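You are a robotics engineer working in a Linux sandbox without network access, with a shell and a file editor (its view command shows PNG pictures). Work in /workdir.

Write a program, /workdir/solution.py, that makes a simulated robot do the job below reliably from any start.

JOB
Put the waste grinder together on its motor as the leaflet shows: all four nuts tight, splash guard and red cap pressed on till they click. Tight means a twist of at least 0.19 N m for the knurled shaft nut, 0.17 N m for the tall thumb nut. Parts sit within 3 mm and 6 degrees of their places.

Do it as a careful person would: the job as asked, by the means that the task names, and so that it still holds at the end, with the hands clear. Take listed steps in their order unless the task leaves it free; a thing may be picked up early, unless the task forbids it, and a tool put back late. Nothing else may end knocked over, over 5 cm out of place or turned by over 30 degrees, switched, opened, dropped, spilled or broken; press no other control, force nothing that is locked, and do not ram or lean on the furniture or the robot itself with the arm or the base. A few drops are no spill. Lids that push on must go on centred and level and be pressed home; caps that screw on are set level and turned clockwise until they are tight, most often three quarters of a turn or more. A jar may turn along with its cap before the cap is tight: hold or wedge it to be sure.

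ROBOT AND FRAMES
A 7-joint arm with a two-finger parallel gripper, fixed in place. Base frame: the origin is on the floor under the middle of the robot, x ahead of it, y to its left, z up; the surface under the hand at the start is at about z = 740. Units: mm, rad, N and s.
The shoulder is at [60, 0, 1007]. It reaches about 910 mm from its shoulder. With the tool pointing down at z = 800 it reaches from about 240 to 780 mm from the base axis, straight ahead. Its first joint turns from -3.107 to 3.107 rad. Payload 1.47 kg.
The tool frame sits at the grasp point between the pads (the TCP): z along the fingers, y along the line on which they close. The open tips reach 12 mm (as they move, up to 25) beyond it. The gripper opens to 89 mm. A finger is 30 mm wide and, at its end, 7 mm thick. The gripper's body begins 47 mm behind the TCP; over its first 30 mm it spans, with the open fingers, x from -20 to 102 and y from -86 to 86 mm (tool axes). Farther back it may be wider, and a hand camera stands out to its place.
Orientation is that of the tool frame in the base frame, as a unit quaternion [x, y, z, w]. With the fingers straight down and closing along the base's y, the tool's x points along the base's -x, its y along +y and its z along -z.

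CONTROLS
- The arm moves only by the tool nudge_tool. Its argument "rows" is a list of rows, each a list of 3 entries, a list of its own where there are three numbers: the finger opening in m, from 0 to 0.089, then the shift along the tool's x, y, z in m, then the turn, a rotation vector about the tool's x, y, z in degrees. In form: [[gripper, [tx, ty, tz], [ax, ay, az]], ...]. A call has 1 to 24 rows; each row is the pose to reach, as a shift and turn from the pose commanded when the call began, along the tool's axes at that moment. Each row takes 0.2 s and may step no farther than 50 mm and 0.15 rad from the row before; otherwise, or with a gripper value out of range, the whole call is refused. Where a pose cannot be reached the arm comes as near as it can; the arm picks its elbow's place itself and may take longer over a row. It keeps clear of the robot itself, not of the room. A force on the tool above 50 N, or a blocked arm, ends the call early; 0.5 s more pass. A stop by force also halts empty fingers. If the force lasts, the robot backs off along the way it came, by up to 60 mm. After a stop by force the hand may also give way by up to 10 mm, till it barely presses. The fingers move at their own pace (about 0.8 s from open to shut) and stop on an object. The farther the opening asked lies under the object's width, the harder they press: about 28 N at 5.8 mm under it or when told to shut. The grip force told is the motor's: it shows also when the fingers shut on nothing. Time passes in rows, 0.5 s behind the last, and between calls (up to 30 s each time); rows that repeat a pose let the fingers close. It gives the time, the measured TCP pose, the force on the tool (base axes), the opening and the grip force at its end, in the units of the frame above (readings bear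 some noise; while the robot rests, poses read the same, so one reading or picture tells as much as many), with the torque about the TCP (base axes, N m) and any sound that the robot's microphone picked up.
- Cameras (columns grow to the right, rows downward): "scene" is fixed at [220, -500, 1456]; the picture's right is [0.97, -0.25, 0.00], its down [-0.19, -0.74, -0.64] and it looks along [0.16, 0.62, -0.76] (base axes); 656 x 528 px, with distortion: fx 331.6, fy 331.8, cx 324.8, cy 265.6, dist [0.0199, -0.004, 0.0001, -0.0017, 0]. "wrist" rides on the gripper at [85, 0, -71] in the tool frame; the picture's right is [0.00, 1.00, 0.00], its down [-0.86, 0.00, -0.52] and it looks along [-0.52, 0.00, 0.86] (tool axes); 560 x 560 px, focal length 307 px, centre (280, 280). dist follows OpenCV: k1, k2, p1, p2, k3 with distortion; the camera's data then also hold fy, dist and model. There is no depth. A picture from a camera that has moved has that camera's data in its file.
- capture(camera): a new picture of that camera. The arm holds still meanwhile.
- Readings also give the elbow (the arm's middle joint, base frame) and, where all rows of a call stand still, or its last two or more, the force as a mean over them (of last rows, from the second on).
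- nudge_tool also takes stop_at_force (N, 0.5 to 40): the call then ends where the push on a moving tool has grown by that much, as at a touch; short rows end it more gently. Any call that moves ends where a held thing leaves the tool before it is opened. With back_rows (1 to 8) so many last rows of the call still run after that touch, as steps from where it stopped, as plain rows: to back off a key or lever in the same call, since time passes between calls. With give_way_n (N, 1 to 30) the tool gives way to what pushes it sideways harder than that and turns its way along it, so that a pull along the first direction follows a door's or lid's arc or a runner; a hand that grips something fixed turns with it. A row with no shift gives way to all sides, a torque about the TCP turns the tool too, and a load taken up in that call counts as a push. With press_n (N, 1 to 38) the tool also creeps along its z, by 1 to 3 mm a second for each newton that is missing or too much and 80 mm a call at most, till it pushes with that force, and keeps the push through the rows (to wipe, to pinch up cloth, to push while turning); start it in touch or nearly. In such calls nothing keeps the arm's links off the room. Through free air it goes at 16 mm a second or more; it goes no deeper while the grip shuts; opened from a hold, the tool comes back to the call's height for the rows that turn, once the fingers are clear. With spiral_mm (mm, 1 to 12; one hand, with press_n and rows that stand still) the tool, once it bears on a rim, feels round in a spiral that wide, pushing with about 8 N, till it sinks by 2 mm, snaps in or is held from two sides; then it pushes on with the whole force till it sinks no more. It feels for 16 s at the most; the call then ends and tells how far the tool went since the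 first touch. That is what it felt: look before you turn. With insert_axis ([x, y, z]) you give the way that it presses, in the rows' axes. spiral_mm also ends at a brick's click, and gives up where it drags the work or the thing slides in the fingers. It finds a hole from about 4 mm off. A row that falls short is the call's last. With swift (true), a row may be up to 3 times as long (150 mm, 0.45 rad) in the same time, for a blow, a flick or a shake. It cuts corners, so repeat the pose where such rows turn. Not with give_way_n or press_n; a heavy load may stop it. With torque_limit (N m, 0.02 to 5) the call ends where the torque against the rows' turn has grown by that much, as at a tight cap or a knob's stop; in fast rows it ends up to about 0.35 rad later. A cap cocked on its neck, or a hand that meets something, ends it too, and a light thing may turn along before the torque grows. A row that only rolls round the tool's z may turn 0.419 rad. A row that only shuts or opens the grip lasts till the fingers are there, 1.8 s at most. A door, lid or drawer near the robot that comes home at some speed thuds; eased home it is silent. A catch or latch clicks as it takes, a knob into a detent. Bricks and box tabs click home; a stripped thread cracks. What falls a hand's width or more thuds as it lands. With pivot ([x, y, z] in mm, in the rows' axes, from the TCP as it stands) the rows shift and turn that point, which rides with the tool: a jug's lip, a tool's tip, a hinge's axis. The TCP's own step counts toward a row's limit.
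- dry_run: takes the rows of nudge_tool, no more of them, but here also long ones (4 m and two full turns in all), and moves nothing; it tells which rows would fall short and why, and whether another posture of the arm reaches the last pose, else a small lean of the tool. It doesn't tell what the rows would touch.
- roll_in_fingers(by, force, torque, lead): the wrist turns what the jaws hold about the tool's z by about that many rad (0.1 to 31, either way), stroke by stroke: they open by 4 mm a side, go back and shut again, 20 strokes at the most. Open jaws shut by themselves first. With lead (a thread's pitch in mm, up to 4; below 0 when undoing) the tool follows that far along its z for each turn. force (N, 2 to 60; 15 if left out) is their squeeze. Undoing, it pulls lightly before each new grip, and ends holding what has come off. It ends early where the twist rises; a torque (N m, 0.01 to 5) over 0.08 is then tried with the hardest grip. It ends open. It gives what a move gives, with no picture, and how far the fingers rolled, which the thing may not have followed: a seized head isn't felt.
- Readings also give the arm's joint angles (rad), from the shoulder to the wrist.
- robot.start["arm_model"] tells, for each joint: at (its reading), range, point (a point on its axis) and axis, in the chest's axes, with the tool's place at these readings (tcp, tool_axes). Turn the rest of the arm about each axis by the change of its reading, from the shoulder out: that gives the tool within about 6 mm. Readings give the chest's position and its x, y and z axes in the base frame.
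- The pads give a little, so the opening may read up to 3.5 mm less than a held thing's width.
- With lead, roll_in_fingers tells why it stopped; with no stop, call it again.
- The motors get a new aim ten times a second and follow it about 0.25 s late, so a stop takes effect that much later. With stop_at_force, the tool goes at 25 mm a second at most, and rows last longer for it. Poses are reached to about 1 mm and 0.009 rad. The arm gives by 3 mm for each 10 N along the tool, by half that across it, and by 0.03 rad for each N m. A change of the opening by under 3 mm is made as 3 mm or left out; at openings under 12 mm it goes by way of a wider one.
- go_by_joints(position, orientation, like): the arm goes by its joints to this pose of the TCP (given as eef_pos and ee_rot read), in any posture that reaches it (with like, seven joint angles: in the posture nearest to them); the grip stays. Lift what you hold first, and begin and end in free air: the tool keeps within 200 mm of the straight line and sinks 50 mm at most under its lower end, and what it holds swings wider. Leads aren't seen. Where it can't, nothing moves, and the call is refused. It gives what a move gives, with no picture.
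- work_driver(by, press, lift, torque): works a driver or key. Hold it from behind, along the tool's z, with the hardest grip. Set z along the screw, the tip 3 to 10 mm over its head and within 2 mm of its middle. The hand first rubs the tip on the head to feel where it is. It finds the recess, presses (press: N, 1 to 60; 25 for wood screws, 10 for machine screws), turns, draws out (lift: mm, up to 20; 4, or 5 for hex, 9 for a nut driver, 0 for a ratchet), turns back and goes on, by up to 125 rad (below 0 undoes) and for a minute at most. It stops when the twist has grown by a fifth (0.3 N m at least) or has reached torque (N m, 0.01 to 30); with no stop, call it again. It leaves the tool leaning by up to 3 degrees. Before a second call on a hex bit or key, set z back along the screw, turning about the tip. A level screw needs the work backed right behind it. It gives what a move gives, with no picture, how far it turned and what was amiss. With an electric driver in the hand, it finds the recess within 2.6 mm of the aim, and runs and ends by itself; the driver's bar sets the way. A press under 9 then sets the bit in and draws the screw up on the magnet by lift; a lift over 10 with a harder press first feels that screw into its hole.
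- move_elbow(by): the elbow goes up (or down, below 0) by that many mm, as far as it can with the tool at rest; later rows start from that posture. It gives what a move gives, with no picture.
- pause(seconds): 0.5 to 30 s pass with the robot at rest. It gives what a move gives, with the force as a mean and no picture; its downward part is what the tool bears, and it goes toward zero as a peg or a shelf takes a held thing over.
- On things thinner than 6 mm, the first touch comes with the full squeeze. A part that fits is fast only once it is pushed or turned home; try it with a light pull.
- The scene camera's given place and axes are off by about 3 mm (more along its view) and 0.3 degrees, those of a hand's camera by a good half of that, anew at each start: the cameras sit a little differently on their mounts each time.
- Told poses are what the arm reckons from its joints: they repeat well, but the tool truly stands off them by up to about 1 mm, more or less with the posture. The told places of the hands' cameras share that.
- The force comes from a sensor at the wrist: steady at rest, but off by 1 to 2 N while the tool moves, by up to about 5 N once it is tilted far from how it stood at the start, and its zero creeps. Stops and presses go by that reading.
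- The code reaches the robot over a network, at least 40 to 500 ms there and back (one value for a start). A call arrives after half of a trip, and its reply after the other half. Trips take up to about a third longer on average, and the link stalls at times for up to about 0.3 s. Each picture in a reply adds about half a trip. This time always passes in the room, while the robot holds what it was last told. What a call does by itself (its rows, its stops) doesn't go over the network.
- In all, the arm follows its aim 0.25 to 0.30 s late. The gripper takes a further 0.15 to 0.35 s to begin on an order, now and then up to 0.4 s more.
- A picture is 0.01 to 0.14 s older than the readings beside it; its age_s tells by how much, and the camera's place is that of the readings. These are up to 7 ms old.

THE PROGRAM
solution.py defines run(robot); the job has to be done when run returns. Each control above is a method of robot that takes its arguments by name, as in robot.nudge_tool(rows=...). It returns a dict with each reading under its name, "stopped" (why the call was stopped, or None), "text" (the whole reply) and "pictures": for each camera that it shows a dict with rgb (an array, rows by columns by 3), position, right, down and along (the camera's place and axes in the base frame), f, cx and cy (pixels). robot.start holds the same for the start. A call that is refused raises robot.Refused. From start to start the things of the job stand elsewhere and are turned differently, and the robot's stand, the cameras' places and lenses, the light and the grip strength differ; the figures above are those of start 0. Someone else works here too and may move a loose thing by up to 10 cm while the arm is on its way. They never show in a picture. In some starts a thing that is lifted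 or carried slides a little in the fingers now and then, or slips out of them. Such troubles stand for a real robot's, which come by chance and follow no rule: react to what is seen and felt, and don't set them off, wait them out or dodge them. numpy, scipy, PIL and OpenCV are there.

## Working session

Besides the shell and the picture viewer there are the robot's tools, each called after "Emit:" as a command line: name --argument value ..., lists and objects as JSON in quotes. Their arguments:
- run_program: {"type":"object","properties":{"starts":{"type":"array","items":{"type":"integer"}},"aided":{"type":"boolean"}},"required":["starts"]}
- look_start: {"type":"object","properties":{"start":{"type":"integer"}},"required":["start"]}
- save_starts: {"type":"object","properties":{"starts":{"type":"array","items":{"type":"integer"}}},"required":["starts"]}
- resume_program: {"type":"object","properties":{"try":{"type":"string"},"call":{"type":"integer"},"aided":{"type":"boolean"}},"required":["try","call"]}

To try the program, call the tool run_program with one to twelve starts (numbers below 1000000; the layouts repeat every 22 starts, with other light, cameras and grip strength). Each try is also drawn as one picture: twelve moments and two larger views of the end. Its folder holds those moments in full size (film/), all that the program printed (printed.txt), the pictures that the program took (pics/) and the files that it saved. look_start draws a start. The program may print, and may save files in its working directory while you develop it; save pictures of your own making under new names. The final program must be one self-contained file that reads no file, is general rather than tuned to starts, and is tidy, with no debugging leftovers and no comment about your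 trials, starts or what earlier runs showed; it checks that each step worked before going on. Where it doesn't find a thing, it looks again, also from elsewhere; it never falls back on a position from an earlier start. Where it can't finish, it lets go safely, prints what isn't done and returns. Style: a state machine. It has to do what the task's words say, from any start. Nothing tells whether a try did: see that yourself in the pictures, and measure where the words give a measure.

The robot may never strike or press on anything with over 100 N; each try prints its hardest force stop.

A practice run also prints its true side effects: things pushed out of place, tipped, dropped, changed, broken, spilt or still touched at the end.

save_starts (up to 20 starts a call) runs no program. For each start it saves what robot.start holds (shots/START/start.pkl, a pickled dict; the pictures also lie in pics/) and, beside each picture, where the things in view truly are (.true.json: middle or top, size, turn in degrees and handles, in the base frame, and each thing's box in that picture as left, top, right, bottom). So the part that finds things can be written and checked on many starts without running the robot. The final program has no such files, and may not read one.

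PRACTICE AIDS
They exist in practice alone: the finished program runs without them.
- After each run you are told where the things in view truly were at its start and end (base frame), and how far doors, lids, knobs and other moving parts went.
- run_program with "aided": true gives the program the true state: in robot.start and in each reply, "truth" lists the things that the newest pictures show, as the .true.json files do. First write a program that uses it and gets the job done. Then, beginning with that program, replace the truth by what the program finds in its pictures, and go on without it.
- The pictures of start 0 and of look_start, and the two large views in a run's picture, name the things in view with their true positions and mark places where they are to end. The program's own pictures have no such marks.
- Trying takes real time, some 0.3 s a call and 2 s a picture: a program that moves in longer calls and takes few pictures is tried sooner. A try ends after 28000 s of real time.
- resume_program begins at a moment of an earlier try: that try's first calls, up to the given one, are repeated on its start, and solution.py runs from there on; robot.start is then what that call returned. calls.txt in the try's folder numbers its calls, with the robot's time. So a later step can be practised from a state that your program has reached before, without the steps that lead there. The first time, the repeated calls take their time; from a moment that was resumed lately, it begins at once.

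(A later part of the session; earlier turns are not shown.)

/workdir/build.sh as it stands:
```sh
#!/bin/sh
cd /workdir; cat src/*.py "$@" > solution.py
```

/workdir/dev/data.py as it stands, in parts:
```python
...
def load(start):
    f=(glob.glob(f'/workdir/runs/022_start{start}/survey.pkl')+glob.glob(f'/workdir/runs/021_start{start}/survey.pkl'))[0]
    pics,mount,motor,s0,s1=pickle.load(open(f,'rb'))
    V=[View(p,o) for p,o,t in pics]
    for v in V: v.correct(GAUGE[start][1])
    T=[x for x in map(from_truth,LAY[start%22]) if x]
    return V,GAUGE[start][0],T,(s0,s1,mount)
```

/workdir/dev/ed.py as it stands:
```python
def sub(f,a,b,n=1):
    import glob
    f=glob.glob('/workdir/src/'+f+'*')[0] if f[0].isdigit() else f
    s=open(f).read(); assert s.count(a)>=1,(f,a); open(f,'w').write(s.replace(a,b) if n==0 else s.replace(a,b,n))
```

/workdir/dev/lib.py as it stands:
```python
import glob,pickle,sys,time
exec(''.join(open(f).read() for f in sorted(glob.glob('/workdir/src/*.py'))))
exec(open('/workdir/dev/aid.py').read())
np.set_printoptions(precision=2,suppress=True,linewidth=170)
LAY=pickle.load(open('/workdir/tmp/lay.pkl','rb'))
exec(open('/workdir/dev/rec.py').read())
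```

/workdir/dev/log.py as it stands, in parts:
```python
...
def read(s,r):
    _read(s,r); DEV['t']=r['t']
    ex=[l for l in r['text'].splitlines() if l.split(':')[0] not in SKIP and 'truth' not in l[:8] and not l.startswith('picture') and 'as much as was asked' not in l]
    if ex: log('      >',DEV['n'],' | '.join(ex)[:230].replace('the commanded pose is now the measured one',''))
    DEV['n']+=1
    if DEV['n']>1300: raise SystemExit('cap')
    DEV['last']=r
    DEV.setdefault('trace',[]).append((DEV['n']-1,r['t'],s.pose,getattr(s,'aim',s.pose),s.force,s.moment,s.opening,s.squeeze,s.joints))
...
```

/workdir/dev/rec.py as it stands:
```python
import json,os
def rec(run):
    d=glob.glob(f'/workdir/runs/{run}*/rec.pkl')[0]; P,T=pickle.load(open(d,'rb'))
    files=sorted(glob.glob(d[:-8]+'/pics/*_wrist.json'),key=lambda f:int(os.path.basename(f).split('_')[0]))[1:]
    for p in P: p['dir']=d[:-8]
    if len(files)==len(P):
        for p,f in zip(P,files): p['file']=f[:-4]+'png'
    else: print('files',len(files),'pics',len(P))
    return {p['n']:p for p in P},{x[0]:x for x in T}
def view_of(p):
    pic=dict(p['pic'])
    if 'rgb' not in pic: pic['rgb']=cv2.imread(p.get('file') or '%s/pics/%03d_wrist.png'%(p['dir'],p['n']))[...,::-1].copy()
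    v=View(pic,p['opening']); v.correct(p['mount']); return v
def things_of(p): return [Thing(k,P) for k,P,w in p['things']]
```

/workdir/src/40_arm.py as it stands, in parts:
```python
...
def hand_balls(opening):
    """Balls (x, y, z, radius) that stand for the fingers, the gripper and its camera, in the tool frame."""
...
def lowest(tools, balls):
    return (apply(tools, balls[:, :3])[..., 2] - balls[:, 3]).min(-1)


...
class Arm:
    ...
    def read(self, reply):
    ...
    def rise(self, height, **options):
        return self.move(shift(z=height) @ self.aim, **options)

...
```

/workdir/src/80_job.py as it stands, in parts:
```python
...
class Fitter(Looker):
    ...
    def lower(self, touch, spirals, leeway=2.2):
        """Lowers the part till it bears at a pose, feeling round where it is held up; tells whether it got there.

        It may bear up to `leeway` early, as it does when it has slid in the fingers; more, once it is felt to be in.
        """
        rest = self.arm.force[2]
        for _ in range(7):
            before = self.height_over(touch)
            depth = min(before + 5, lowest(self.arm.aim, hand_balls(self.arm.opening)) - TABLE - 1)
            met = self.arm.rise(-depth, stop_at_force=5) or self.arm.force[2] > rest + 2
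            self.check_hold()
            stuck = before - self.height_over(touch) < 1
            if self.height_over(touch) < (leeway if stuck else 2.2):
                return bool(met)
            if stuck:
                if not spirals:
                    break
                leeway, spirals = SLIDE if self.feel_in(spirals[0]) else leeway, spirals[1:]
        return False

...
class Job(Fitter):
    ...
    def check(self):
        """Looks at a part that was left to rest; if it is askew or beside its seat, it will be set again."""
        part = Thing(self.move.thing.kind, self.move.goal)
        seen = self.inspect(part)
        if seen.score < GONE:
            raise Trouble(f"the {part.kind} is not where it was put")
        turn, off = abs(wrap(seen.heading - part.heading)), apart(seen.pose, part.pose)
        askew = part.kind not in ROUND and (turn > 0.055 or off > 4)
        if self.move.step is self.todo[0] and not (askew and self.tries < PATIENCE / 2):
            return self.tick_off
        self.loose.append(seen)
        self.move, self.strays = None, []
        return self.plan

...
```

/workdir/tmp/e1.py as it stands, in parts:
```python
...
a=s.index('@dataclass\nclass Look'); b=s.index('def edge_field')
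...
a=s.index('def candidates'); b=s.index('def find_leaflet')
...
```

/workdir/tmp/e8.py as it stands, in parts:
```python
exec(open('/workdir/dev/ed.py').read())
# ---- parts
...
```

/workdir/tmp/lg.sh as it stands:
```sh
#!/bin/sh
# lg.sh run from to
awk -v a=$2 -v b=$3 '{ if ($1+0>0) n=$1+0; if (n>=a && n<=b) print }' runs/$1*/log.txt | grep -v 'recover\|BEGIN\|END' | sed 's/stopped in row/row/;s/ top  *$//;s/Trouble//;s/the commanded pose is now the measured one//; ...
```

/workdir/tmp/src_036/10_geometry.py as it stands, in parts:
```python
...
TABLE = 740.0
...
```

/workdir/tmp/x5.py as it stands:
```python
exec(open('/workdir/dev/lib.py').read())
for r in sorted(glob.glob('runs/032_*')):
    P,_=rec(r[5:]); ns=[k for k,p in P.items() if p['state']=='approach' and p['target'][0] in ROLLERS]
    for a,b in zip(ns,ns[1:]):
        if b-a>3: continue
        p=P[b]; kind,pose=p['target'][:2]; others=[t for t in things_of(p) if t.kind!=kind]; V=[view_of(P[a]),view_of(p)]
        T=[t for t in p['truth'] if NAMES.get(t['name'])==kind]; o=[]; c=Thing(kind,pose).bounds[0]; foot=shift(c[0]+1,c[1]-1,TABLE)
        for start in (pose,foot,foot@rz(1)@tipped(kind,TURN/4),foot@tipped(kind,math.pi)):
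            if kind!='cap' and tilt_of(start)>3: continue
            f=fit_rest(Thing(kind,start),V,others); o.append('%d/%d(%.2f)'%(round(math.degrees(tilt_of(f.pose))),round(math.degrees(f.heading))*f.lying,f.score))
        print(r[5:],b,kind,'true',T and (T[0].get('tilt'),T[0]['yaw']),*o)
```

View /workdir/runs/036_start137/film.png

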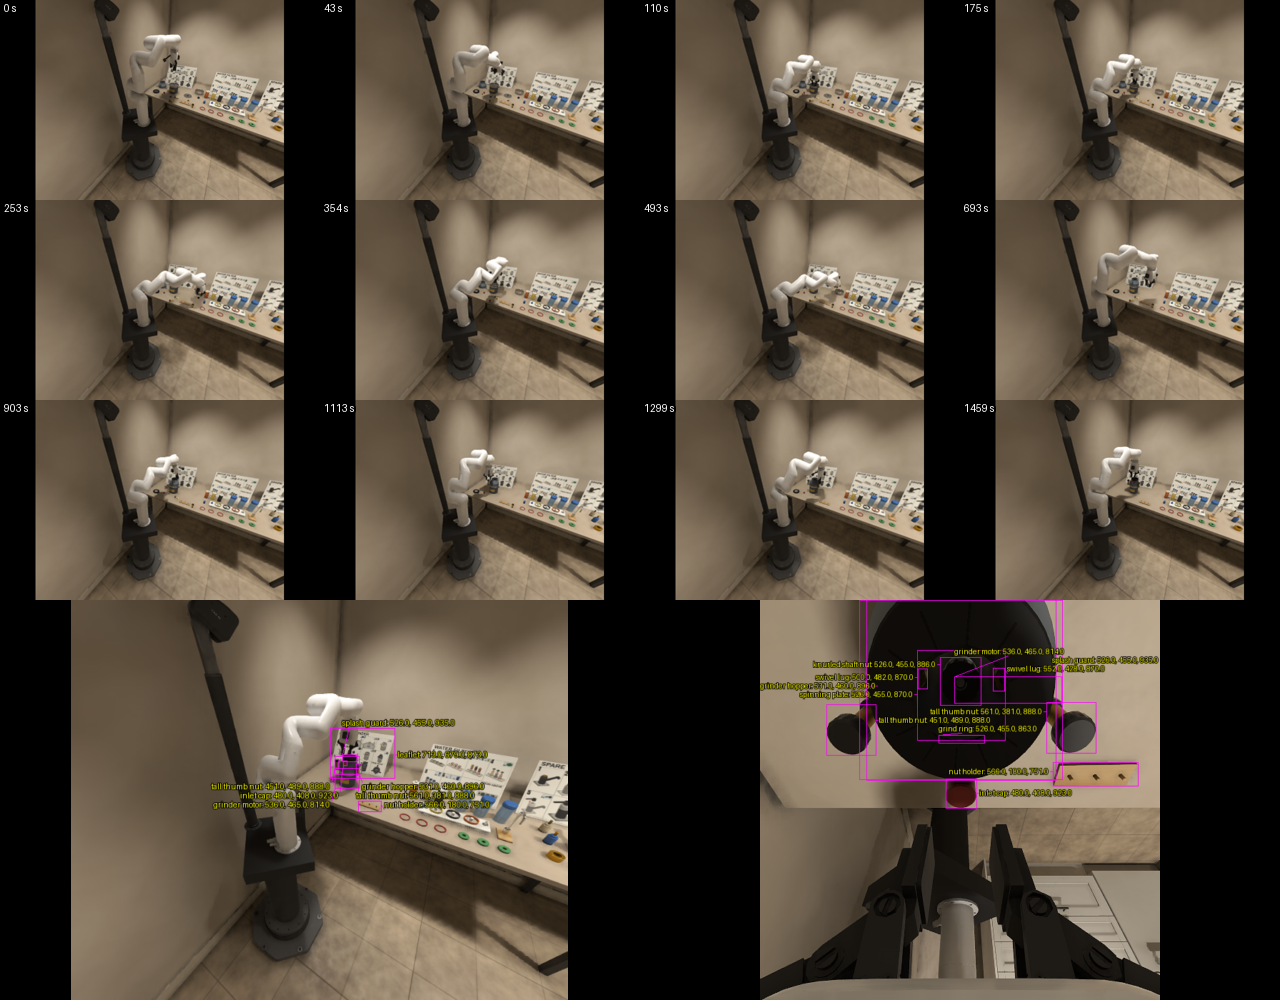

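```bash
cd /workdir && for r in runs/036_*; do echo "== $r"; grep -n 'TROUBLE\|REPLAN\|REFUSED\|POSTURE\|elbow\|swivel\|examine\|-> table\|thud\|fell' $r/log.txt | cut -d: -f2- | sed 's/stopped in row/row/;s/ top  *$//;s/Trouble//;s/the commanded pose is now the measured one//;s/  */ /g' | cut -c1-150; done
```

```text
== runs/036_start121
 > elbow 66 [ 0.61 -0.29] [ 0.61 -0.29]
 > elbow 68 [ 0.6 -0.32] [ 0.6 -0.32]
 > elbow 91 [0.78 0.35] [0.78 0.35]
 109 carry TROUBLE ('stopped while lifting: row 3: the held thing left the tool; ') open 0.0 sq 22.3 F [-0.3 -0.4 -0.1]
 130 examine lug was tilt 0 views 4 best 0.63 | lug 0.63 tilt 0 mouth 0.12 0.02 
 > elbow 163 [0.82 0.42] [0.82 0.42]
 > elbow 187 [0.75 0.29] [0.75 0.3 ]
 368 seat TROUBLE ('the thumb nut does not go onto its seat') open 24.8 sq 28.2 F [ 0.2 -0.4 0.3]
 408 carry TROUBLE ('stopped while lifting: row 5: the held thing left the tool; ') open 0.0 sq 18.6 F [ 0.1 -0.3 -0.6]
 > elbow 448 [0.98 0.29] [0.98 0.29]
 > elbow 610 [ 0.41 -0.39] [ 0.41 -0.39]
 > elbow 632 [0.71 0.3 ] [0.71 0.3 ]
 > elbow 634 [0.86 0.34] [0.86 0.34]
 > elbow 732 [0.65 0.46] [0.62 0.33]
 > elbow 735 [0.73 0.25] [0.73 0.25]
 > elbow 737 [0.93 0.49] [0.9 0.38]
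== runs/036_start124
 34 approach 0.00/96 off 0.0 top sea0 REPLAN 
 559 plan == thumb nut -> table cost -7.5 lean -4 j7 -1.6 (9s)
== runs/036_start126
 75 approach 0.05/325 off 1.5 top pla5 pla5 REPLAN 
 > elbow 113 [0.61 0.32] [0.62 0.32]
 > elbow 318 [0.83 0.25] [0.83 0.25]
 > elbow 320 [0.82 0.39] [0.79 0.15]
 > elbow 322 [0.79 0.29] [0.79 0.29]
 > elbow 343 [0.79 0.23] [0.79 0.23]
 > elbow 346 [0.84 0.23] [0.84 0.23]
 > elbow 460 [0.46 0.36] [0.46 0.36]
 > elbow 552 [0.79 0.32] [0.79 0.32]
== runs/036_start127
 > elbow 130 [0.49 0.34] [0.49 0.34]
 > elbow 132 [0.54 0.59] [0.5 0.39]
 296 seat TROUBLE ('the thumb nut does not go onto its seat') open 24.8 sq 27.8 F [-2. 1. -0.1]
 > POSTURE 324 [ 0.39 -0.01 0. 1.98 -0. 1.17 0. ] [ 0.74 -0.01 -0.35 1.98 -0. 1.17 0. ]
 > elbow 455 [0.92 0.24] [0.91 0.24]
 > elbow 584 [ 0.8 -0.26] [ 0.8 -0.26]
 > elbow 586 [ 0.85 -0.35] [ 0.82 -0.12]
== runs/036_start130
 115 plan == lug -> table cost 0.3 lean -6 j7 -3.0 h3 (6s)
 124 carry TROUBLE ('stopped on the way: row 3: the held thing left the tool; ') open 0.0 sq 22.2 F [ 0. -0.1 0.1]
 150 examine lug was tilt 0 views 4 best 0.64 | lug 0.64 tilt 0 mouth 0.12 -0.02 
 > POSTURE 168 [ 1.34 -0.03 0. 2.15 -0. 1.02 -1.08] [ 0.95 -0.04 0.38 2.15 0.01 1.02 -1.09]
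 > elbow 342 [ 0.93 -0.31] [ 0.91 -0.08]
 > elbow 656 [0.41 0.38] [0.41 0.38]
 > elbow 660 [0.66 0.4 ] [0.62 0.09]
 > elbow 662 [0.81 0.32] [0.81 0.32]
== runs/036_start133
 54 plan == spacer -> table cost 7.6 lean 45 j7 1.5 h3 
 > elbow 133 [ 0.72 -0.33] [ 0.71 -0.33]
 173 swivel 
 290 plan == ring -> table cost -2.7 lean 19 j7 -0.7 (7s)
 > elbow 303 [ 0.6 -0.27] [ 0.6 -0.27]
 > elbow 345 [ 0.63 -0.29] [ 0.63 -0.29]
 > elbow 393 [0.9 0.2] [0.9 0.2]
 > elbow 516 [0.94 0.2 ] [0.94 0.2 ]
 612 plan == thumb nut -> table cost -0.4 lean 12 j7 -0.6 h4 (5s)
 > elbow 672 [0.58 0.32] [0.58 0.32]
== runs/036_start135
 272 carry TROUBLE ('stopped while lifting: row 3: the held thing left the tool; ') open 0.0 sq 19.9 F [-0.1 -0.1 0.1]
== runs/036_start136
 34 plan == thumb nut -> table cost -0.2 lean 27 j7 2.9 (5s)
 34 approach 0.73/235 off 5.4 top REPLAN 
 39 plan == thumb nut -> table cost 6.2 lean 58 j7 2.8 
 > elbow 52 [-0.51 -0.42] [-0.47 -0.23]
 > elbow 54 [-0.63 -0.35] [-0.6 -0.23]
 > POSTURE 56 [ 0.06 0. 0. 2.23 0.73 0.59 -1.29] [ 0.4 0. -0.34 2.23 0.72 0.59 -1.29]
 173 swivel 
 > POSTURE 304 [ 0.61 -0.03 0. 2.05 0. 1.12 -0.71] [ 0.27 -0.03 0.33 2.05 0.01 1.12 -0.72]
== runs/036_start137
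 > elbow 109 [0.71 0.46] [0.68 0.24]
 > elbow 150 [0.94 0.27] [0.94 0.27]
 > elbow 153 [0.74 0.51] [0.7 0.26]
 245 plan == ring -> table cost 0.3 lean 37 j7 -0.5 (7s)
 254 carry TROUBLE ('stopped while lifting: row 2: the held thing left the tool; ') open 0.0 sq 20.7 F [ 0.2 -0.3 -0.4]
 275 plan == ring -> table cost 0.6 lean 38 j7 1.1 (7s)
 283 carry TROUBLE ('stopped on the way: row 8: the held thing left the tool; ') open 0.0 sq 22.6 F [ 0.4 -0.3 0. ]
 305 plan == ring -> table cost -2.3 lean 20 j7 0.7 (8s)
 > elbow 406 [0.84 0.31] [0.84 0.31]
 > elbow 632 [0.85 0.33] [0.85 0.33]
 > elbow 636 [0.93 0.34] [0.93 0.33]
 > elbow 660 [0.61 0.31] [0.61 0.31]
== runs/036_start139
 39 grip TROUBLE ('the seal is not in the fingers') open 26.0 sq 0.0 F [0. 0.1 0.4]
 > elbow 139 [0.4 0.39] [0.4 0.39]
 > elbow 540 [0.58 0.32] [0.58 0.32]
== runs/036_start141
 > elbow 287 [ 0.79 -0.44] [ 0.76 -0.22]
 > elbow 289 [ 0.96 -0.4 ] [ 0.96 -0.4 ]
 > elbow 431 [ 1.11 -0.39] [ 1.11 -0.39]
 > elbow 434 [ 1.12 -0.26] [ 1.12 -0.26]
 428 carry TROUBLE ('stopped on the way: row 4: the held thing left the tool; ') open 0.0 sq 19.5 F [-0.3 -0.1 0.8]
 > elbow 473 [ 0.68 -0.31] [ 0.68 -0.31]
 > elbow 584 [0.75 0.38] [0.72 0.13]
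== runs/036_start143
 > elbow 69 [ 0.61 -0.32] [ 0.61 -0.32]
 > elbow 71 [ 0.61 -0.35] [ 0.61 -0.35]
 > elbow 94 [0.78 0.36] [0.78 0.36]
 > elbow 116 [0.71 0.39] [0.68 0.18]
 > elbow 119 [0.84 0.48] [0.8 0.19]
 273 grip TROUBLE ('the hopper is not in the fingers') open 7.2 sq 27.9 F [0.5 1.2 4. ]
 > elbow 306 [0.93 0.36] [0.93 0.36]
 > elbow 308 [0.93 0.48] [0.93 0.48]
 > elbow 492 [0.98 0.3 ] [0.98 0.3 ]
 > elbow 513 [0.71 0.33] [0.71 0.33]
 > elbow 515 [0.86 0.36] [0.86 0.36]
 > elbow 652 [0.64 0.46] [0.62 0.32]
 > elbow 655 [0.73 0.26] [0.73 0.26]
 > elbow 657 [0.93 0.49] [0.9 0.37]
 770 carry TROUBLE ('stopped while lifting: row 5: the held thing left the tool; ') open 0.0 sq 22.2 F [ 0.4 0.3 -0.3]
 836 carry TROUBLE ('stopped while lifting: row 5: the held thing left the tool; ') open 0.0 sq 20.4 F [ 0.5 0.3 -0.5]
 859 examine cap was tilt 0 views 4 best 0.65 | cap 0.65 tilt 0 mouth 0.12 0.04 
```

```bash
cd /workdir && tmp/lg.sh 036_start143 262 312; echo; tmp/lg.sh 036_start121 345 440; echo;  tmp/lg.sh 036_start127 280 345
```

```text
 263 seat n1 over 0.4 dxy [0.8 0.8] F [-0.2 0 -1.8] 
 266 check 0.70/203 [-0.7 0.4 0 ] 
 267 plan == hopper -> motor cost 9.1 lean 37 j7 1.1 
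 267 approach 0.65/945 off 0.0 
 273 grip TROUBLE ('the hopper is not in the fingers') open 7.2 sq 27.9 F [0.5 1.2 4. ]
 motor 0.60 fits 1 [0 0. 0] 1s
 277 survey gua65 hol71 thu76 thu74 thu67 cap75 hop67 lack [] (10s)
 296 plan == hopper -> motor cost 7.0 lean 22 j7 0.6 
 296 approach 0.62/874 off 0.1 
 301 grip open 80.1 sq 28.0 
 > elbow 306 [0.93 0.36] [0.93 0.36]
 > 306 out of reach, approached as far as the arm can: row 1
 > elbow 308 [0.93 0.48] [0.93 0.48]
 > 308 out of reach, approached as far as the arm can: row 1
 311 align | base 0.99/17 [0.4 -0.9 0.2] 

 346 check 0.64/925 [0 0.3 0 ] 
 347 plan == thumb nut -> holder cost 7.7 lean 22 j7 1.7 (7s)
 347 size_up 0.69/222 [0 0 0] 
 351 approach 0.61/220 off 6.3 top thu37 
 357 grip open 24.8 sq 27.5 
 366 align | base 0.51/179 [-0.3 -0.2 -0.1] 
 368 seat TROUBLE ('the thumb nut does not go onto its seat') open 24.8 sq 28.2 F [0.2 -0.4 0.3]
 motor 0.58 fits 1 [0 0. 0] 1s
 377 survey gua58 hol62 thu69 thu57 cap68 thu64 lack [] 
 396 plan == thumb nut -> holder cost 7.7 lean 29 j7 2.0 (7s)
 396 size_up 0.66/222 [0 0. 0] 
 399 approach 0.64/195 off 7.4 
 405 grip open 25.1 sq 28.2 
 > 410 row 5: the held thing left the tool; 
 408 carry TROUBLE ('stopped while lifting: row 5: the held thing left the tool; ') open 0.0 sq 18.6 F [0.1 -0.3 -0.6]
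 motor 0.57 fits 1 [0 0. 0] 1s
 412 survey gua58 hol62 thu69 thu57 cap68 thu57 lack [] (9s)
 431 plan == thumb nut -> holder cost 8.1 lean 29 j7 2.1 (6s)
 431 size_up 0.65/222 [0 0 0] 
 434 approach 0.68/217 off 1.6 
 440 grip open 24.8 sq 27.9 
 > elbow 448 [0.98 0.29] [0.98 0.29]
 > 448 out of reach, approached as far as the arm can: row 1

 285 grip open 24.8 sq 28.0 
 294 align | base 0.46/144 [0.2 -2.9 -1.2] 
 296 seat TROUBLE ('the thumb nut does not go onto its seat') open 24.8 sq 27.8 F [-2. 1. -0.1]
 motor 0.55 fits 1 [0 0 0] 1s
 305 survey gua63 hol55 thu62 thu59 cap66 thu55 lack [] 
 324 plan == thumb nut -> holder cost 7.4 lean 23 j7 1.3 (9s)
 > POSTURE 324 [0.39 -0.01 0 1.98 0 1.17 0 ] [0.74 -0.01 -0.35 1.98 0 1.17 0 ]
 324 size_up 0.60/220 [0 0 0] 
 327 approach 0.66/220 off 8.5 
 333 grip open 24.8 sq 27.3 
 342 align | base 0.40/191 [0.1 -1.8 -1.4] 
 344 seat n1 over 0.2 dxy [-0.2 -0.1] F [-2.7 1.1 2.4] 
```

```bash
cd /workdir && cat tmp/t21.py; python3 tmp/t21.py 036_start121 364-377; python3 tmp/t21.py 036_start127 292-305;python3 tmp/t21.py 036_start127 340-347; python3 tmp/t21.py 036_start143 267-277; cat tmp/z6.py
```

```text
exec(open('/workdir/dev/lib.py').read())
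P,T=rec(sys.argv[1])
for a in sys.argv[2:]:
    lo,hi=map(int,a.split('-'))
    for n in range(lo,hi+1):
        if n in T: x=T[n]; print(n,x[1],x[2][:3,3].round(1),'aim-pose',(x[3]-x[2])[:3,3].round(1),'F',x[4],'M',x[5],x[6],x[7])
    print()
364 763.5 [418.9 327.7 831.8] aim-pose [-46.6  55.3  -6.8] F [ 0.6  0.5 -0.3] M [-0.04  0.06 -0.09] 24.8 28.3
365 764.5 [418.6 327.6 827. ] aim-pose [ 0.1 -0.1  4.8] F [ 0.1  0.1 -0.5] M [-0.02  0.02 -0.02] 24.8 27.8
367 765.8 [418.5 327.6 827. ] aim-pose [ 0.2 -0.1 -0. ] F [ 0.   0.1 -0.6] M [-0.03  0.    0.  ] 24.8 27.9
368 767.5 [418.4 327.4 802.9] aim-pose [ 0.3  0.1 24.1] F [ 0.2 -0.4  0.3] M [-0.06 -0.04  0.  ] 24.8 28.2
369 770.2 [ 418.5  327.6 1028.4] aim-pose [   0.2   -0.1 -226.1] F [ 0.2  0.  -0.4] M [ 0.    0.02 -0.02] 24.8 27.6
370 774.2 [254.6 491.4 990.8] aim-pose [ 164.1 -163.9   37. ] F [ 0.1 -0.1 -0.8] M [0. 0. 0.] 24.8 28.6
371 775.9 [190.4 533.2 999.1] aim-pose [ 64.2 -41.9  -8.2] F [ 0.1  0.3 -0.8] M [-0.03 -0.01 -0.02] 24.8 28.1
372 784.9 [191.5 533.1 792.6] aim-pose [  0.2   0.2 206.5] F [ 0.3 -0.1 -1.2] M [0.02 0.01 0.02] 24.8 27.9
373 786.3 [191.6 533.1 775.5] aim-pose [ 0.1  0.2 17.1] F [ 0.1 -0.2 -0.9] M [0.03 0.   0.01] 24.8 28.0
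374 787.5 [191.5 532.8 772.4] aim-pose [0.2 0.5 3.2] F [-0.1  0.  -0.5] M [ 0.02 -0.03  0.  ] 24.8 27.7
375 788.8 [191.5 532.8 772.4] aim-pose [0. 0. 0.] F [ 0.1 -0.2 -0.5] M [ 0.03 -0.02  0.01] 34.7 0.1
376 790.1 [191.9 533.5 807.9] aim-pose [ -0.4  -0.7 -35.5] F [ 0.1 -0.6 -0.7] M [ 0.07 -0.03  0.04] 34.7 0.1
377 792.4 [191.8 533.7 995.3] aim-pose [  -0.3   -0.9 -187.9] F [ 0.3 -0.2 -0.6] M [0.02 0.   0.02] 34.7 0.0

292 495.6 [531.6 167.8 851.1] aim-pose [37.5 -2.4 -5. ] F [-2.4  1.1 -1.2] M [-0.17 -0.16  0.34] 24.8 27.7
293 497.1 [531.  167.5 827.1] aim-pose [ 0.1 -0.1 23.9] F [-1.8  1.5 -0.8] M [-0.17 -0.12  0.27] 24.8 27.5
295 498.1 [531.1 167.6 827.5] aim-pose [ 0.  -0.2 -0.5] F [-1.8  1.5 -0.7] M [-0.16 -0.13  0.28] 24.8 27.9
296 499.7 [531.3 167.9 802.9] aim-pose [-0.2 -0.5 24.1] F [-2.   1.  -0.1] M [-0.13 -0.14  0.29] 24.8 27.8
297 502.3 [ 531.1  167.9 1027.5] aim-pose [   0.    -0.5 -225.1] F [-2.6  0.9 -0.8] M [-0.11 -0.19  0.35] 24.8 28.0
298 506.2 [610.2 180.5 982.2] aim-pose [-79.1 -13.1  45.7] F [-1.8  0.3 -0.4] M [-0.04 -0.24  0.1 ] 24.8 27.9
299 508.6 [633.8 191.  999.6] aim-pose [-23.8 -10.5 -17.3] F [-1.6  0.3 -0.5] M [-0.04 -0.21 -0.01] 24.8 27.4
300 517.5 [634.1 191.  793. ] aim-pose [ -0.2  -0.2 206.9] F [-1.7 -0.3 -0.1] M [ 0.04 -0.2   0.03] 24.8 28.5
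301 518.9 [633.9 190.5 776.4] aim-pose [ 0.   0.3 17. ] F [-1.6 -0.2 -0.2] M [ 0.03 -0.19  0.03] 24.8 27.4
302 519.7 [634.3 191.3 773. ] aim-pose [-0.4 -0.5  3.4] F [-2.7 -0.9  4. ] M [ 0.02 -0.2   0.03] 24.8 28.6
303 521.6 [634.3 191.2 773.1] aim-pose [-0.4 -0.4 -3. ] F [-1.5 -0.2  0.2] M [ 0.01 -0.19  0.02] 34.8 0.0
304 522.7 [633.8 191.3 805.3] aim-pose [  0.1  -0.5 -35.2] F [-1.6 -0.5  0. ] M [ 0.05 -0.22  0.04] 34.8 0.1
305 524.9 [634.3 190.7 994.9] aim-pose [  -0.4    0.1 -189.8] F [-1.8  0.1 -0.3] M [-0.05 -0.27  0.02] 34.8 0.1

340 586.4 [506.1 195.6 831. ] aim-pose [ 56.4 -15.7  -4.8] F [-1.8  1.4 -0.9] M [-0.17 -0.12  0.29] 24.8 28.0
341 587.2 [506.2 195.5 827.7] aim-pose [ 0.  -0.5  2.7] F [-2.   1.4 -0.7] M [-0.14 -0.15  0.33] 24.8 27.7
343 588.2 [506.1 195.4 827.9] aim-pose [ 0.1 -0.4 -0.5] F [-2.1  1.5 -1. ] M [-0.18 -0.14  0.33] 24.8 27.9
344 589.9 [506.4 195.5 803.5] aim-pose [-0.2 -0.5 23.9] F [-2.7  1.1  2.4] M [-0.22 -0.08  0.32] 24.8 27.6
345 590.8 [505.9 195.2 801.9] aim-pose [ 0.3 -0.2 -0. ] F [-1.9  1.3 -0.2] M [-0.14 -0.14  0.3 ] 34.4 0.1
346 591.9 [506.2 195.5 837.7] aim-pose [  0.   -0.5 -35.8] F [-1.7  0.9 -0.1] M [-0.13 -0.12  0.23] 34.4 0.0

267 628.2 [370.9 533.1 929. ] aim-pose [1.1 1.  0.6] F [ 0.4  0.5 -0.3] M [-0.09  0.06  0.  ] 88.8 0.0
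268 629.4 [371.4 533.4 935.9] aim-pose [ 0.6  0.7 -6.3] F [ 0.3  0.2 -0.3] M [-0.04  0.05  0.01] 88.8 0.1
269 632.8 [316.2 773.  943.7] aim-pose [  55.8 -238.9   -7.3] F [0.  0.8 0.5] M [-0.14  0.05 -0.07] 88.8 0.1
271 638.0 [315.6 773.  864.6] aim-pose [ 0.3 -0.1 78.4] F [0.4 1.6 0.6] M [-0.23  0.09 -0.1 ] 88.8 0.1
273 640.8 [317.6 774.6 845.4] aim-pose [-1.7 -1.7 19.6] F [-0.1  1.7  0.5] M [-0.23  0.04 -0.12] 88.8 0.1
274 642.4 [317.1 774.5 830.8] aim-pose [-0.1 -0.2 14.2] F [-0.1  1.4  0.6] M [-0.2   0.04 -0.1 ] 88.8 0.1
275 644.9 [316.9 775.3 833.3] aim-pose [ 0.1 -1.  -3.3] F [0.5 1.2 4. ] M [-0.03  0.13 -0.08] 7.2 27.9
276 646.5 [317.  773.8 829.8] aim-pose [-0.   0.5  0.2] F [0.5 1.5 0.4] M [-0.2   0.1  -0.08] 17.7 0.1
277 648.6 [316.8 774.6 953.2] aim-pose [   0.2   -0.3 -123.2] F [0.2 1.2 0.8] M [-0.18  0.08 -0.08] 17.7 0.0

# crops round the lugs in recorded pictures: RUN n n n
exec(open('/workdir/dev/lib.py').read())
from PIL import Image
ims=[]
for arg in sys.argv[1:]:
    r,ns=arg.split(':'); P,T=rec(r)
    for n in map(int,ns.split(',')):
        n=min(P,key=lambda k:abs(k-n)); p=P[n]; v=view_of(p)
        c=p['target'][2][:3,3] if p['target'] and p['state'] in('check','align') else p['target'][1][:3,3] if p['target'] else None
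        if c is None: c=np.array([t['centre'] for t in p['truth'] if 'lug' in t['name']][-1],float)
        u=v.project(c[None]+[0,0,5])[0]; h=int(max(24,30*v.focus/np.linalg.norm(v.eye-c)))
        im=np.pad(v.rgb,((200,200),(200,200),(0,0)))[int(u[1])-h+200:int(u[1])+h+200,int(u[0])-h+200:int(u[0])+h+200]
        im=cv2.resize(im,(240,240),interpolation=cv2.INTER_CUBIC); cv2.putText(im,'%s %d %s'%(r[-3:],n,p['state']),(3,14),0,.45,(255,0,0),1); ims.append(im)
while len(ims)%7: ims.append(0*ims[0])
Image.fromarray(np.vstack([np.hstack(ims[k:k+7]) for k in range(0,len(ims),7)])).save('tmp/a.png')
```

```bash
cd /workdir && cat dev/lib.py | head -40; cat tmp/u7.py; cat dev/x5.py | head -80
```

```text
import glob,pickle,sys,time
exec(''.join(open(f).read() for f in sorted(glob.glob('/workdir/src/*.py'))))
exec(open('/workdir/dev/aid.py').read())
np.set_printoptions(precision=2,suppress=True,linewidth=170)
LAY=pickle.load(open('/workdir/tmp/lay.pkl','rb'))
exec(open('/workdir/dev/rec.py').read())
exec(open('/workdir/dev/lib.py').read())
import re,os
for d in sorted(glob.glob(sys.argv[1])):
    if not os.path.exists(d+'/rec.pkl'): continue
    P,T=pickle.load(open(d+'/rec.pkl','rb')); T={x[0]:x for x in T}
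    L=open(d+'/log.txt').read().splitlines()
    ev=[int(l.split()[1]) for l in L if 'left the tool' in l and l.strip().startswith('>')]
    G=[p for p in P if p['state']=='approach']
    print(d[-7:],'grips',len(G))
    for n in ev:
        g=[p for p in G if p['n']<n][-1]; x=T[n]
        if g['target'][0] in('guard','cap') and x[2][2,3]>900 and n-g['n']>8: continue
        nx=[p for p in P if p['n']>n and p['state']=='survey'][:9]
        seen={}
        for p in nx:
            for t in p['truth'] or []:
                if NAMES.get(t['name'])==g['target'][0]: seen[tuple(t['centre'])]=t.get('tilt')
        print('   ',n,g['target'][0],'from',g['target'][1][:2,3].round(),'stop at',(x[2][:3,3]-g['target'][1][:3,3]).round(),'lean %d'%math.degrees(math.acos(-g['tool'][2,2])),'now',[(list(map(int,k)),v) for k,v in seen.items()])

# ---- dev: overturn parts on purpose, then right them; inject faults
import os,inspect
NO=int(os.getcwd().split('start')[-1]) if 'start' in os.getcwd() else 0
class Odd(Thing):
    overturned=True
    @property
    def inverted(s): return not s.lying
_rests=rests_for; _ways=ways_to_hold; _free=free_places
exec(inspect.getsource(free_places).replace('def free_places','def _oddfree').replace('[-44, 44]','[44, -44]'))
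def free_places(t,*a): return (_oddfree if isinstance(t,Odd) else _free)(t,*a)
def rests_for(t):
    if not isinstance(t,Odd): return _rests(t)
    short=np.radians(t.short); return np.concatenate([shift(z=d+3*(t.kind=='spacer'))@[tipped(t.kind,t.want-a) for a in short] for d in (2.5,6)]),np.r_[12*short,12*short+1]
def ways_to_hold(t,th):
    W=_ways(t,th)
    if isinstance(t,Odd): return [(h,a,c,np.radians([30,-30,38,-38,46,-46,52,60])) for h,a,c,_ in W[:1]]
    return W
LUG=[('lug',90,[0,8,15]),('lug',180,[0,20,40])]; NUT=[('shaft nut',90,[0,12,19])]; NUT2=NUT+[('shaft nut',180,[0,15,30])]
CAP=[('cap',90,[0,15,22])]; CAP2=CAP+[('cap',180,[0,15,28])]; SEAL=[('seal',90,[0,6])]; SPACER=[('spacer',90,[0,10])]
CFG
_plan=Job.plan; ST=dict(k=0,put=[],n=0,faults=list(FAULTS))
def mess_plan(s):
    ST['n']+=1
    if ST['n']==1 and ('fake','lug') in FAULTS: t=[t for t in s.loose if t.kind=='lug'][0]; t.pose=t.upended().pose; log('FAULT lug')
    if QUICK and ST['n']>45: return None
    if any(t.doubtful for t in s.loose) and ST['k']<len(MESS): return s.examine
    while ST['k']<len(MESS):
        kind,want,short=MESS[ST['k']]; ms=[]; T=[t for t in s.loose if t.kind==kind]
        for t in [t for t in T if t.lying] or T:
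            o=Odd(kind,t.pose); o.want=math.radians(want); o.short=short; s.loose[s.loose.index(t)]=o
            m=s.way_aside(o); s.loose[s.loose.index(o)]=t
            if m: m.thing=t; ms.append(m)
        s.move=cheapest(ms)
        if s.move: log('MESS',kind,want,'cost %.1f tilt %.0f'%(s.move.cost,math.degrees(tilt_of(s.move.goal)))); s.tries=0; return s.approach
        log('MESS no way',kind); ST['k']+=1
    if ST['put']:
        s.loose=[t for t in s.loose if t not in ST['put']]; ST['put']=[]; return s.survey
    if not QUICK: return _plan(s)
    if any(t.doubtful for t in s.loose): return s.examine
    if not s.surveyed and any(map(s.lacking,STOCK)): return s.survey
    s.move=cheapest(s.way_aside(t) for t in [t for t in s.loose if t.overturned][:1])
    if s.move: m=s.move; log('RIGHT',m.thing.kind,'cost %.1f tilt %.0f'%(m.cost,math.degrees(tilt_of(m.goal))))
    return s.approach if s.move else None
Job.plan=mess_plan
_release=Job.release
def release(s):
    if ST['k']>=len(MESS): return _release(s)
    s.let_go(); kind,want,_=MESS[ST['k']]; ST['k']+=1; g=s.move.goal
    c=Thing(kind,g).bounds[0]; t=Thing(kind,shift(*c[:2],TABLE)@rz(math.atan2(g[1,2],g[0,2]))@tipped(kind,math.radians(want)))
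    s.loose.append(t); s.move=None
    if ST['k']<len(MESS) and MESS[ST['k']][0]==kind: t.doubtful=True
    else: ST['put'].append(t)
    return s.plan
Job.release=release
def fault(s,name):
    f=(name,s.move.thing.kind)
    if f in ST['faults'] and s.move.step.twist: ST['faults'].remove(f); log('FAULT',f); return True
_screw=Job.screw; _carry=Job.carry
def screw(s):
    if fault(s,'drop'): s.arm.set_jaw(45); s.arm.rise(30); s.arm.set_jaw(0); s.check_hold()
    return _screw(s)
def carry(s):
    if fault(s,'slide'): s.arm.set_jaw(35); s.arm.rise(6 if s.held.kind=='thumb nut' else 5); s.arm.set_jaw(0)
    return _carry(s)
Job.screw=screw; Job.carry=carry
```

```bash
cd /workdir && cat > tmp/w1.py <<'E'
# true plate yaw (vs motor) before the nut and at the end, lug yaws, from aided runs
exec(open('/workdir/dev/lib.py').read())
import os
A=[]
for d in sorted(glob.glob('runs/03[135]_*')):
    if not os.path.exists(d+'/rec.pkl'): continue
    P,T=pickle.load(open(d+'/rec.pkl','rb'))
    def ang(p):
        tr=p['truth'] or []
        m=[t for t in tr if t['name']=='grinder motor']; pl=[t for t in tr if t['name']=='spinning plate' and t['centre'][2]>860]
        if not m or not pl: return None
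        f=lambda t:(t['yaw']-m[0]['yaw']+90)%180-90
        return f(pl[0]),[f(t) for t in tr if t['name']=='swivel lug' and t['centre'][2]>860]
    S=[(p,ang(p)) for p in P]; S=[(p,a) for p,a in S if a]
    first=[a for p,a in S if p['state']=='check' and p['target'][0]=='plate']
    pre=[a for p,a in S if p['target'] and p['target'][0]=='shaft nut' and len(a[1])==2]
    post=[a for p,a in S if p['target'] and p['target'][0] in('ring','hopper','guard','cap') and len(a[1])==2]
    if first and pre and post:
        print(d[-12:],'set %.1f'%first[-1][0],'pre %.1f'%pre[0][0],np.round(pre[0][1],1),'post %.1f'%post[-1][0],np.round(post[-1][1],1)); A.append([first[-1][0],pre[0][0],*pre[0][1],post[-1][0],*post[-1][1]])
A=np.array(A); print(A.mean(0),A.std(0),A.min(0),A.max(0))
E
python3 tmp/w1.py
```

```text
/031_start47 set 3.0 pre 2.0 [ 3. -2.] post -4.0 [-3. -8.]
/031_start66 set 3.0 pre 3.0 [3. 4.] post -1.0 [-2. -1.]
/031_start67 set 3.0 pre 3.0 [6. 2.] post 0.0 [ 3. -1.]
/031_start68 set 3.0 pre 3.0 [1. 3.] post -1.0 [-2.  0.]
/031_start71 set 3.0 pre 2.0 [2. 4.] post -3.0 [-3. -1.]
/031_start73 set 3.0 pre 3.0 [3. 3.] post 0.0 [0. 0.]
/031_start76 set 3.0 pre 3.0 [4. 3.] post 0.0 [ 0. -1.]
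/031_start84 set 3.0 pre 3.0 [3. 6.] post -1.0 [-1.  2.]
/031_start85 set 3.0 pre 3.0 [7. 2.] post -2.0 [ 2. -3.]
/031_start87 set 3.0 pre 2.0 [1. 1.] post -5.0 [-7. -7.]
/031_start92 set 3.0 pre 2.0 [6. 6.] post -2.0 [2. 2.]
033_start100 set 3.0 pre 3.0 [2. 4.] post -1.0 [-2. -1.]
033_start101 set 3.0 pre 1.0 [2. 3.] post -2.0 [-1.  0.]
033_start102 set 3.0 pre 3.0 [2. 5.] post -1.0 [-2.  1.]
033_start103 set 3.0 pre 2.0 [1. 5.] post -2.0 [-4.  1.]
033_start104 set 3.0 pre 3.0 [3. 5.] post 1.0 [0. 3.]
033_start108 set 2.0 pre 3.0 [2. 4.] post -3.0 [-4. -2.]
/033_start88 set 3.0 pre 2.0 [0. 5.] post 1.0 [-1.  4.]
/033_start94 set 3.0 pre 2.0 [-2.  2.] post -2.0 [-7. -2.]
/033_start96 set 3.0 pre 4.0 [4. 5.] post 0.0 [0. 0.]
/033_start97 set 2.0 pre 3.0 [2. 4.] post 1.0 [-1.  1.]
/033_start99 set 3.0 pre 3.0 [1. 3.] post -1.0 [-3. -2.]
035_start109 set 3.0 pre 3.0 [2. 4.] post -3.0 [-5. -2.]
035_start110 set 3.0 pre 3.0 [4. 3.] post -3.0 [-3. -3.]
035_start111 set 3.0 pre 4.0 [5. 2.] post 2.0 [3. 0.]
035_start112 set 3.0 pre 3.0 [5. 0.] post -2.0 [ 0. -5.]
035_start113 set 3.0 pre 5.0 [6. 3.] post -1.0 [ 0. -3.]
035_start115 set 3.0 pre 3.0 [ 4. -1.] post -3.0 [-3. -7.]
035_start116 set 3.0 pre 4.0 [3. 4.] post -2.0 [-3. -1.]
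035_start117 set 4.0 pre 4.0 [2. 3.] post -1.0 [-3. -2.]
035_start118 set 4.0 pre 4.0 [3. 3.] post 1.0 [1. 1.]
035_start120 set 3.0 pre 3.0 [4. 2.] post 0.0 [ 1. -1.]
[ 3.    2.94  2.94  3.12 -1.25 -1.5  -1.19] [0.35 0.79 1.89 1.8  1.58 2.46 2.7 ] [ 2.  1. -2. -2. -5. -7. -8.] [4. 5. 7. 6. 2. 3. 4.]
```

```bash
cd /workdir && for r in runs/036_*; do echo -n "${r#runs/036_start} "; awk '/plan +== /{k=$4" "$6} /check/{ if (k ~ /lug|plate/) {s=$0; sub(/.*check +/,"",s); printf "%s %s| ", k, s} } END{print ""}' $r/log.txt | sed 's/  */ /g;s/\[ /[/g'; done
```

```text
121 plate motor 0.68/312 [0.2 -0.9 0.2] | lug plate 0.69/71 [-0.3 0.7 -3.1] | lug plate 0.74/60 [-0.7 0.8 -1.8] | 
124 plate motor 0.75/316 [0.2 -0.6 0.1] | lug plate 0.77/60 [0.2 -1.2 1.4] | lug plate 0.79/74 [-0.6 0.3 -0.4] | 
126 plate motor 0.63/328 [-0.5 0.6 0.2] | lug plate 0.70/60 [-0. 1.4 0.4] | lug plate 0.72/60 [0.4 -1. -2.8] | 
127 plate motor 0.67/312 [-0.5 -0.7 -0.3] | lug plate 0.72/60 [0.1 -1.2 0.8] | lug plate 0.74/61 [-0.2 0.2 -1.2] | 
130 plate motor 0.75/301 [-0.1 -1.1 -0.1] | lug plate 0.79/65 [-0.3 -0.9 2.6] | lug plate 0.81/60 [-0.8 0.4 -0.3] | 
133 plate motor 0.68/307 [0.6 0. 0.5] | lug plate 0.72/74 [-0.4 -0.3 -2.1] | lug plate 0.75/65 [0.2 -1. 3.9] | lug plate 0.66/70 [0.5 -1.5 -0.2] | 
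135 plate motor 0.68/303 [1. -0.9 -0.2] | lug plate 0.66/72 [-0.1 -0.2 1.2] | lug plate 0.77/60 [-0.2 0.3 -2.2] | 
136 plate motor 0.71/326 [0.1 -0.9 -2.7] | lug plate 0.68/71 [0.3 -0.3 0.2] | lug plate 0.75/62 [-0.4 0.5 10. ] | lug plate 0.79/61 [-1.1 0.9 0.2] | 
137 plate motor 0.71/304 [-0.2 -1. 0. ] | lug plate 0.68/73 [-0.7 -0.7 0.8] | lug plate 0.77/65 [-0.1 0.5 -2.4] | 
139 plate motor 0.70/333 [0.4 -0.5 -0.1] | lug plate 0.65/71 [0.1 -0.7 0.1] | lug plate 0.74/70 [0.2 -0.5 -0.4] | 
141 plate motor 0.67/304 [0.4 -0.7 -0.2] | lug plate 0.63/71 [-0.1 -0.7 1.6] | lug plate 0.74/71 [0.8 0.2 1.4] | 
143 plate motor 0.73/310 [0.6 -1.1 0.1] | lug plate 0.69/70 [0.4 -0.5 0.7] | lug plate 0.77/61 [-0.4 0.1 -1.5] | 
```

```bash
cd /workdir && python3 tmp/u7.py 'runs/0[23][91356]_*' | grep -v grips | cut -c1-190 | sed 's/  */ /g' | sort -k2,3 | awk '{print}' 
```

```text
 1051 cap from [468. 250.] stop at [ 9. -1. 44.] lean 27 now [([447, 199, 749], 0)]
 799 cap from [148. 535.] stop at [ 19. -9. 264.] lean 0 now [([168, 472, 749], 180)]
 828 cap from [166. 471.] stop at [ 2. 2. 45.] lean 44 now [([137, 411, 749], 180)]
 838 cap from [228. 477.] stop at [ 28. 19. 154.] lean 0 now []
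 878 cap from [523. -82.] stop at [ -13. -146. 154.] lean 22 now [([518, -194, 749], 0)]
 773 guard from [118. 624.] stop at [125. -8. 179.] lean 0 now []
 328 hopper from [ 617. -327.] stop at [ 1. 0. 115.] lean 0 now [([626, -334, 781], 0)]
 329 hopper from [ 617. -327.] stop at [ 1. 0. 120.] lean 0 now [([626, -334, 781], 0)]
 345 hopper from [317. 775.] stop at [ 43. -42. 230.] lean 37 now [([379, 702, 781], 0)]
 105 lug from [296. 393.] stop at [14. 13. 97.] lean 0 now [([312, 419, 746], 0), ([317, 514, 746], 0)]
 109 lug from [541. 180.] stop at [ 2. 1. 78.] lean 0 now []
 129 lug from [344. 343.] stop at [-174. 90. 59.] lean 6 now []
 129 lug from [436. 111.] stop at [ -2. 4. 104.] lean 3 now [([542, 187, 870], 0), ([436, 112, 746], 0)]
 159 lug from [435. 108.] stop at [ 60. -85. 212.] lean 8 now [([542, 187, 870], 0), ([520, -3, 745], 180)]
 169 lug from [479. 431.] stop at [ 0. 1. 80.] lean 0 now [([427, 480, 870], 0), ([687, 279, 746], 0)]
 257 lug from [365. 198.] stop at [ 123. -216. 211.] lean 4 now [([494, 187, 870], 0), ([499, -61, 746], 0)]
 288 lug from [503. -58.] stop at [ 12. 77. 164.] lean 15 now [([494, 187, 870], 0), ([531, -26, 746], 0)]
 304 lug from [373. 466.] stop at [-1. 1. 81.] lean 0 now [([375, 456, 872], 90), ([321, 516, 870], 0)]
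 102 plate from [672. 314.] stop at [ 2. 1. 62.] lean 0 now [([675, 315, 748], 0)]
 132 plate from [500. 202.] stop at [ 2. 1. 62.] lean 0 now [([501, 204, 748], 0)]
 138 plate from [568. 371.] stop at [ -9. 23. 197.] lean 0 now [([556, 397, 748], 0)]
 85 plate from [444. -55.] stop at [ 1. -1. 62.] lean 0 now [([445, -58, 748], 0)]
 227 ring from [ 671. -250.] stop at [ 15. 52. 135.] lean 0 now [([671, -252, 760], 0)]
 254 ring from [850. 337.] stop at [-38. 40. 85.] lean 38 now []
 258 ring from [ 670. -252.] stop at [ 15. 52. 140.] lean 0 now [([672, -255, 760], 0)]
 272 ring from [606. -78.] stop at [ 1. 54. 121.] lean 0 now []
 284 ring from [852. 334.] stop at [-47. -78. 110.] lean 37 now []
 292 ring from [ 708. -228.] stop at [-20. 125. 122.] lean 0 now [([713, -171, 760], 0)]
 292 ring from [694. 353.] stop at [-145. 62. 122.] lean 0 now [([610, 414, 760], 0)]
 325 ring from [ 712. -171.] stop at [-171. 235. 234.] lean 0 now [([572, 335, 797], 90)]
 44 seal from [320. 436.] stop at [ 16. 24. 200.] lean 0 now [([338, 458, 744], 0)]
 187 shaft nut from [621. 34.] stop at [ 1. -2. 99.] lean 0 now [([616, 28, 748], 0)]
 231 shaft nut from [398. 396.] stop at [ 12. 21. 100.] lean 0 now [([361, 400, 748], 180)]
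 485 shaft nut from [362. 400.] stop at [ 0. -1. 73.] lean 16 now [([351, 399, 748], 180)]
 282 thumb nut from [442. 144.] stop at [ 33. 33. 161.] lean 0 now [([495, 32, 750], 82), ([492, 207, 750], 82), ([382, -181, 750], 82)]
 309 thumb nut from [242. 548.] stop at [ 4. -51. 58.] lean 23 now [([233, 522, 750], 82), ([586, 248, 750], 82), ([362, 337, 751], 82)]
 337 thumb nut from [327. 449.] stop at [-12. -41. 244.] lean 23 now [([644, 243, 750], 82), ([382, 419, 750], 82), ([729, 278, 751], 82)]
 387 thumb nut from [ 331. -117.] stop at [193. 149. 286.] lean 0 now [([328, 67, 750], 82), ([526, 31, 767], 0), ([260, -202, 750], 80)]
 410 thumb nut from [241. 549.] stop at [ 33. -39. 172.] lean 30 now []
 435 thumb nut from [586. 431.] stop at [-143. -212. 87.] lean 0 now []
 446 thumb nut from [374. 77.] stop at [-22. -47. 119.] lean 22 now [([276, 98, 750], 82), ([575, 50, 888], 0), ([362, 77, 750], 82)]
 446 thumb nut from [572. 57.] stop at [45. -7. 72.] lean 0 now [([592, 63, 750], 82), ([477, 407, 888], 0), ([350, 227, 751], 82)]
 487 thumb nut from [382. 150.] stop at [ -7. 134. 99.] lean 0 now [([381, 257, 767], 0), ([141, 436, 750], 82), ([371, 513, 888], 0)]
 494 thumb nut from [669. 245.] stop at [-58. -23. 79.] lean 15 now [([607, 239, 767], 180), ([513, 583, 888], 0), ([729, 278, 751], 82)]
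 503 thumb nut from [ 379. -116.] stop at [101. 118. 287.] lean 0 now [([702, 101, 751], 82), ([478, 2, 767], 0), ([625, 150, 888], 0)]
 507 thumb nut from [275. -22.] stop at [ 39. 25. 195.] lean 0 now [([918, 214, 10], 82), ([575, 0, 888], 0), ([479, -176, 750], 82)]
 521 thumb nut from [ 183. -402.] stop at [ 2. 1. 119.] lean 0 now [([184, -401, 775], 0), ([477, -477, 888], 0), ([300, -486, 750], 82)]
 542 thumb nut from [744. 297.] stop at [-61. 35. 58.] lean 13 now [([607, 239, 767], 180), ([513, 583, 888], 0), ([755, 463, 751], 82)]
 547 thumb nut from [463. 286.] stop at [-117. 314. 197.] lean 0 now [([233, 522, 750], 82), ([347, 600, 894], 0), ([480, 615, 888], 0)]
 579 thumb nut from [347. 600.] stop at [-17. -41. 205.] lean 0 now [([233, 522, 750], 82), ([329, 562, 894], 0), ([451, 619, 888], 0)]
```

```bash
cd /workdir && python3 - <<'E'
exec(open('dev/ed.py').read())
sub('80','''            depth = min(before + 5, lowest(self.arm.aim, hand_balls(self.arm.opening)) - TABLE - 1)
            met = self.arm.rise(-depth, stop_at_force=5) or self.arm.force[2] > rest + 2
''','''            room = lowest(self.arm.aim, hand_balls(self.arm.opening)) - TABLE - 1
            met = self.arm.rise(-min(before + 5, room), stop_at_force=5) or self.arm.force[2] > rest + 2
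''')
sub('80','''                return bool(met)
''','''                return bool(met) or room < before + 2
''')
sub('80','turn > 0.055','turn > 0.045')
E
./build.sh dev/aid.py dev/log.py && python3 -c "import solution"
```

```text
(no output)
```

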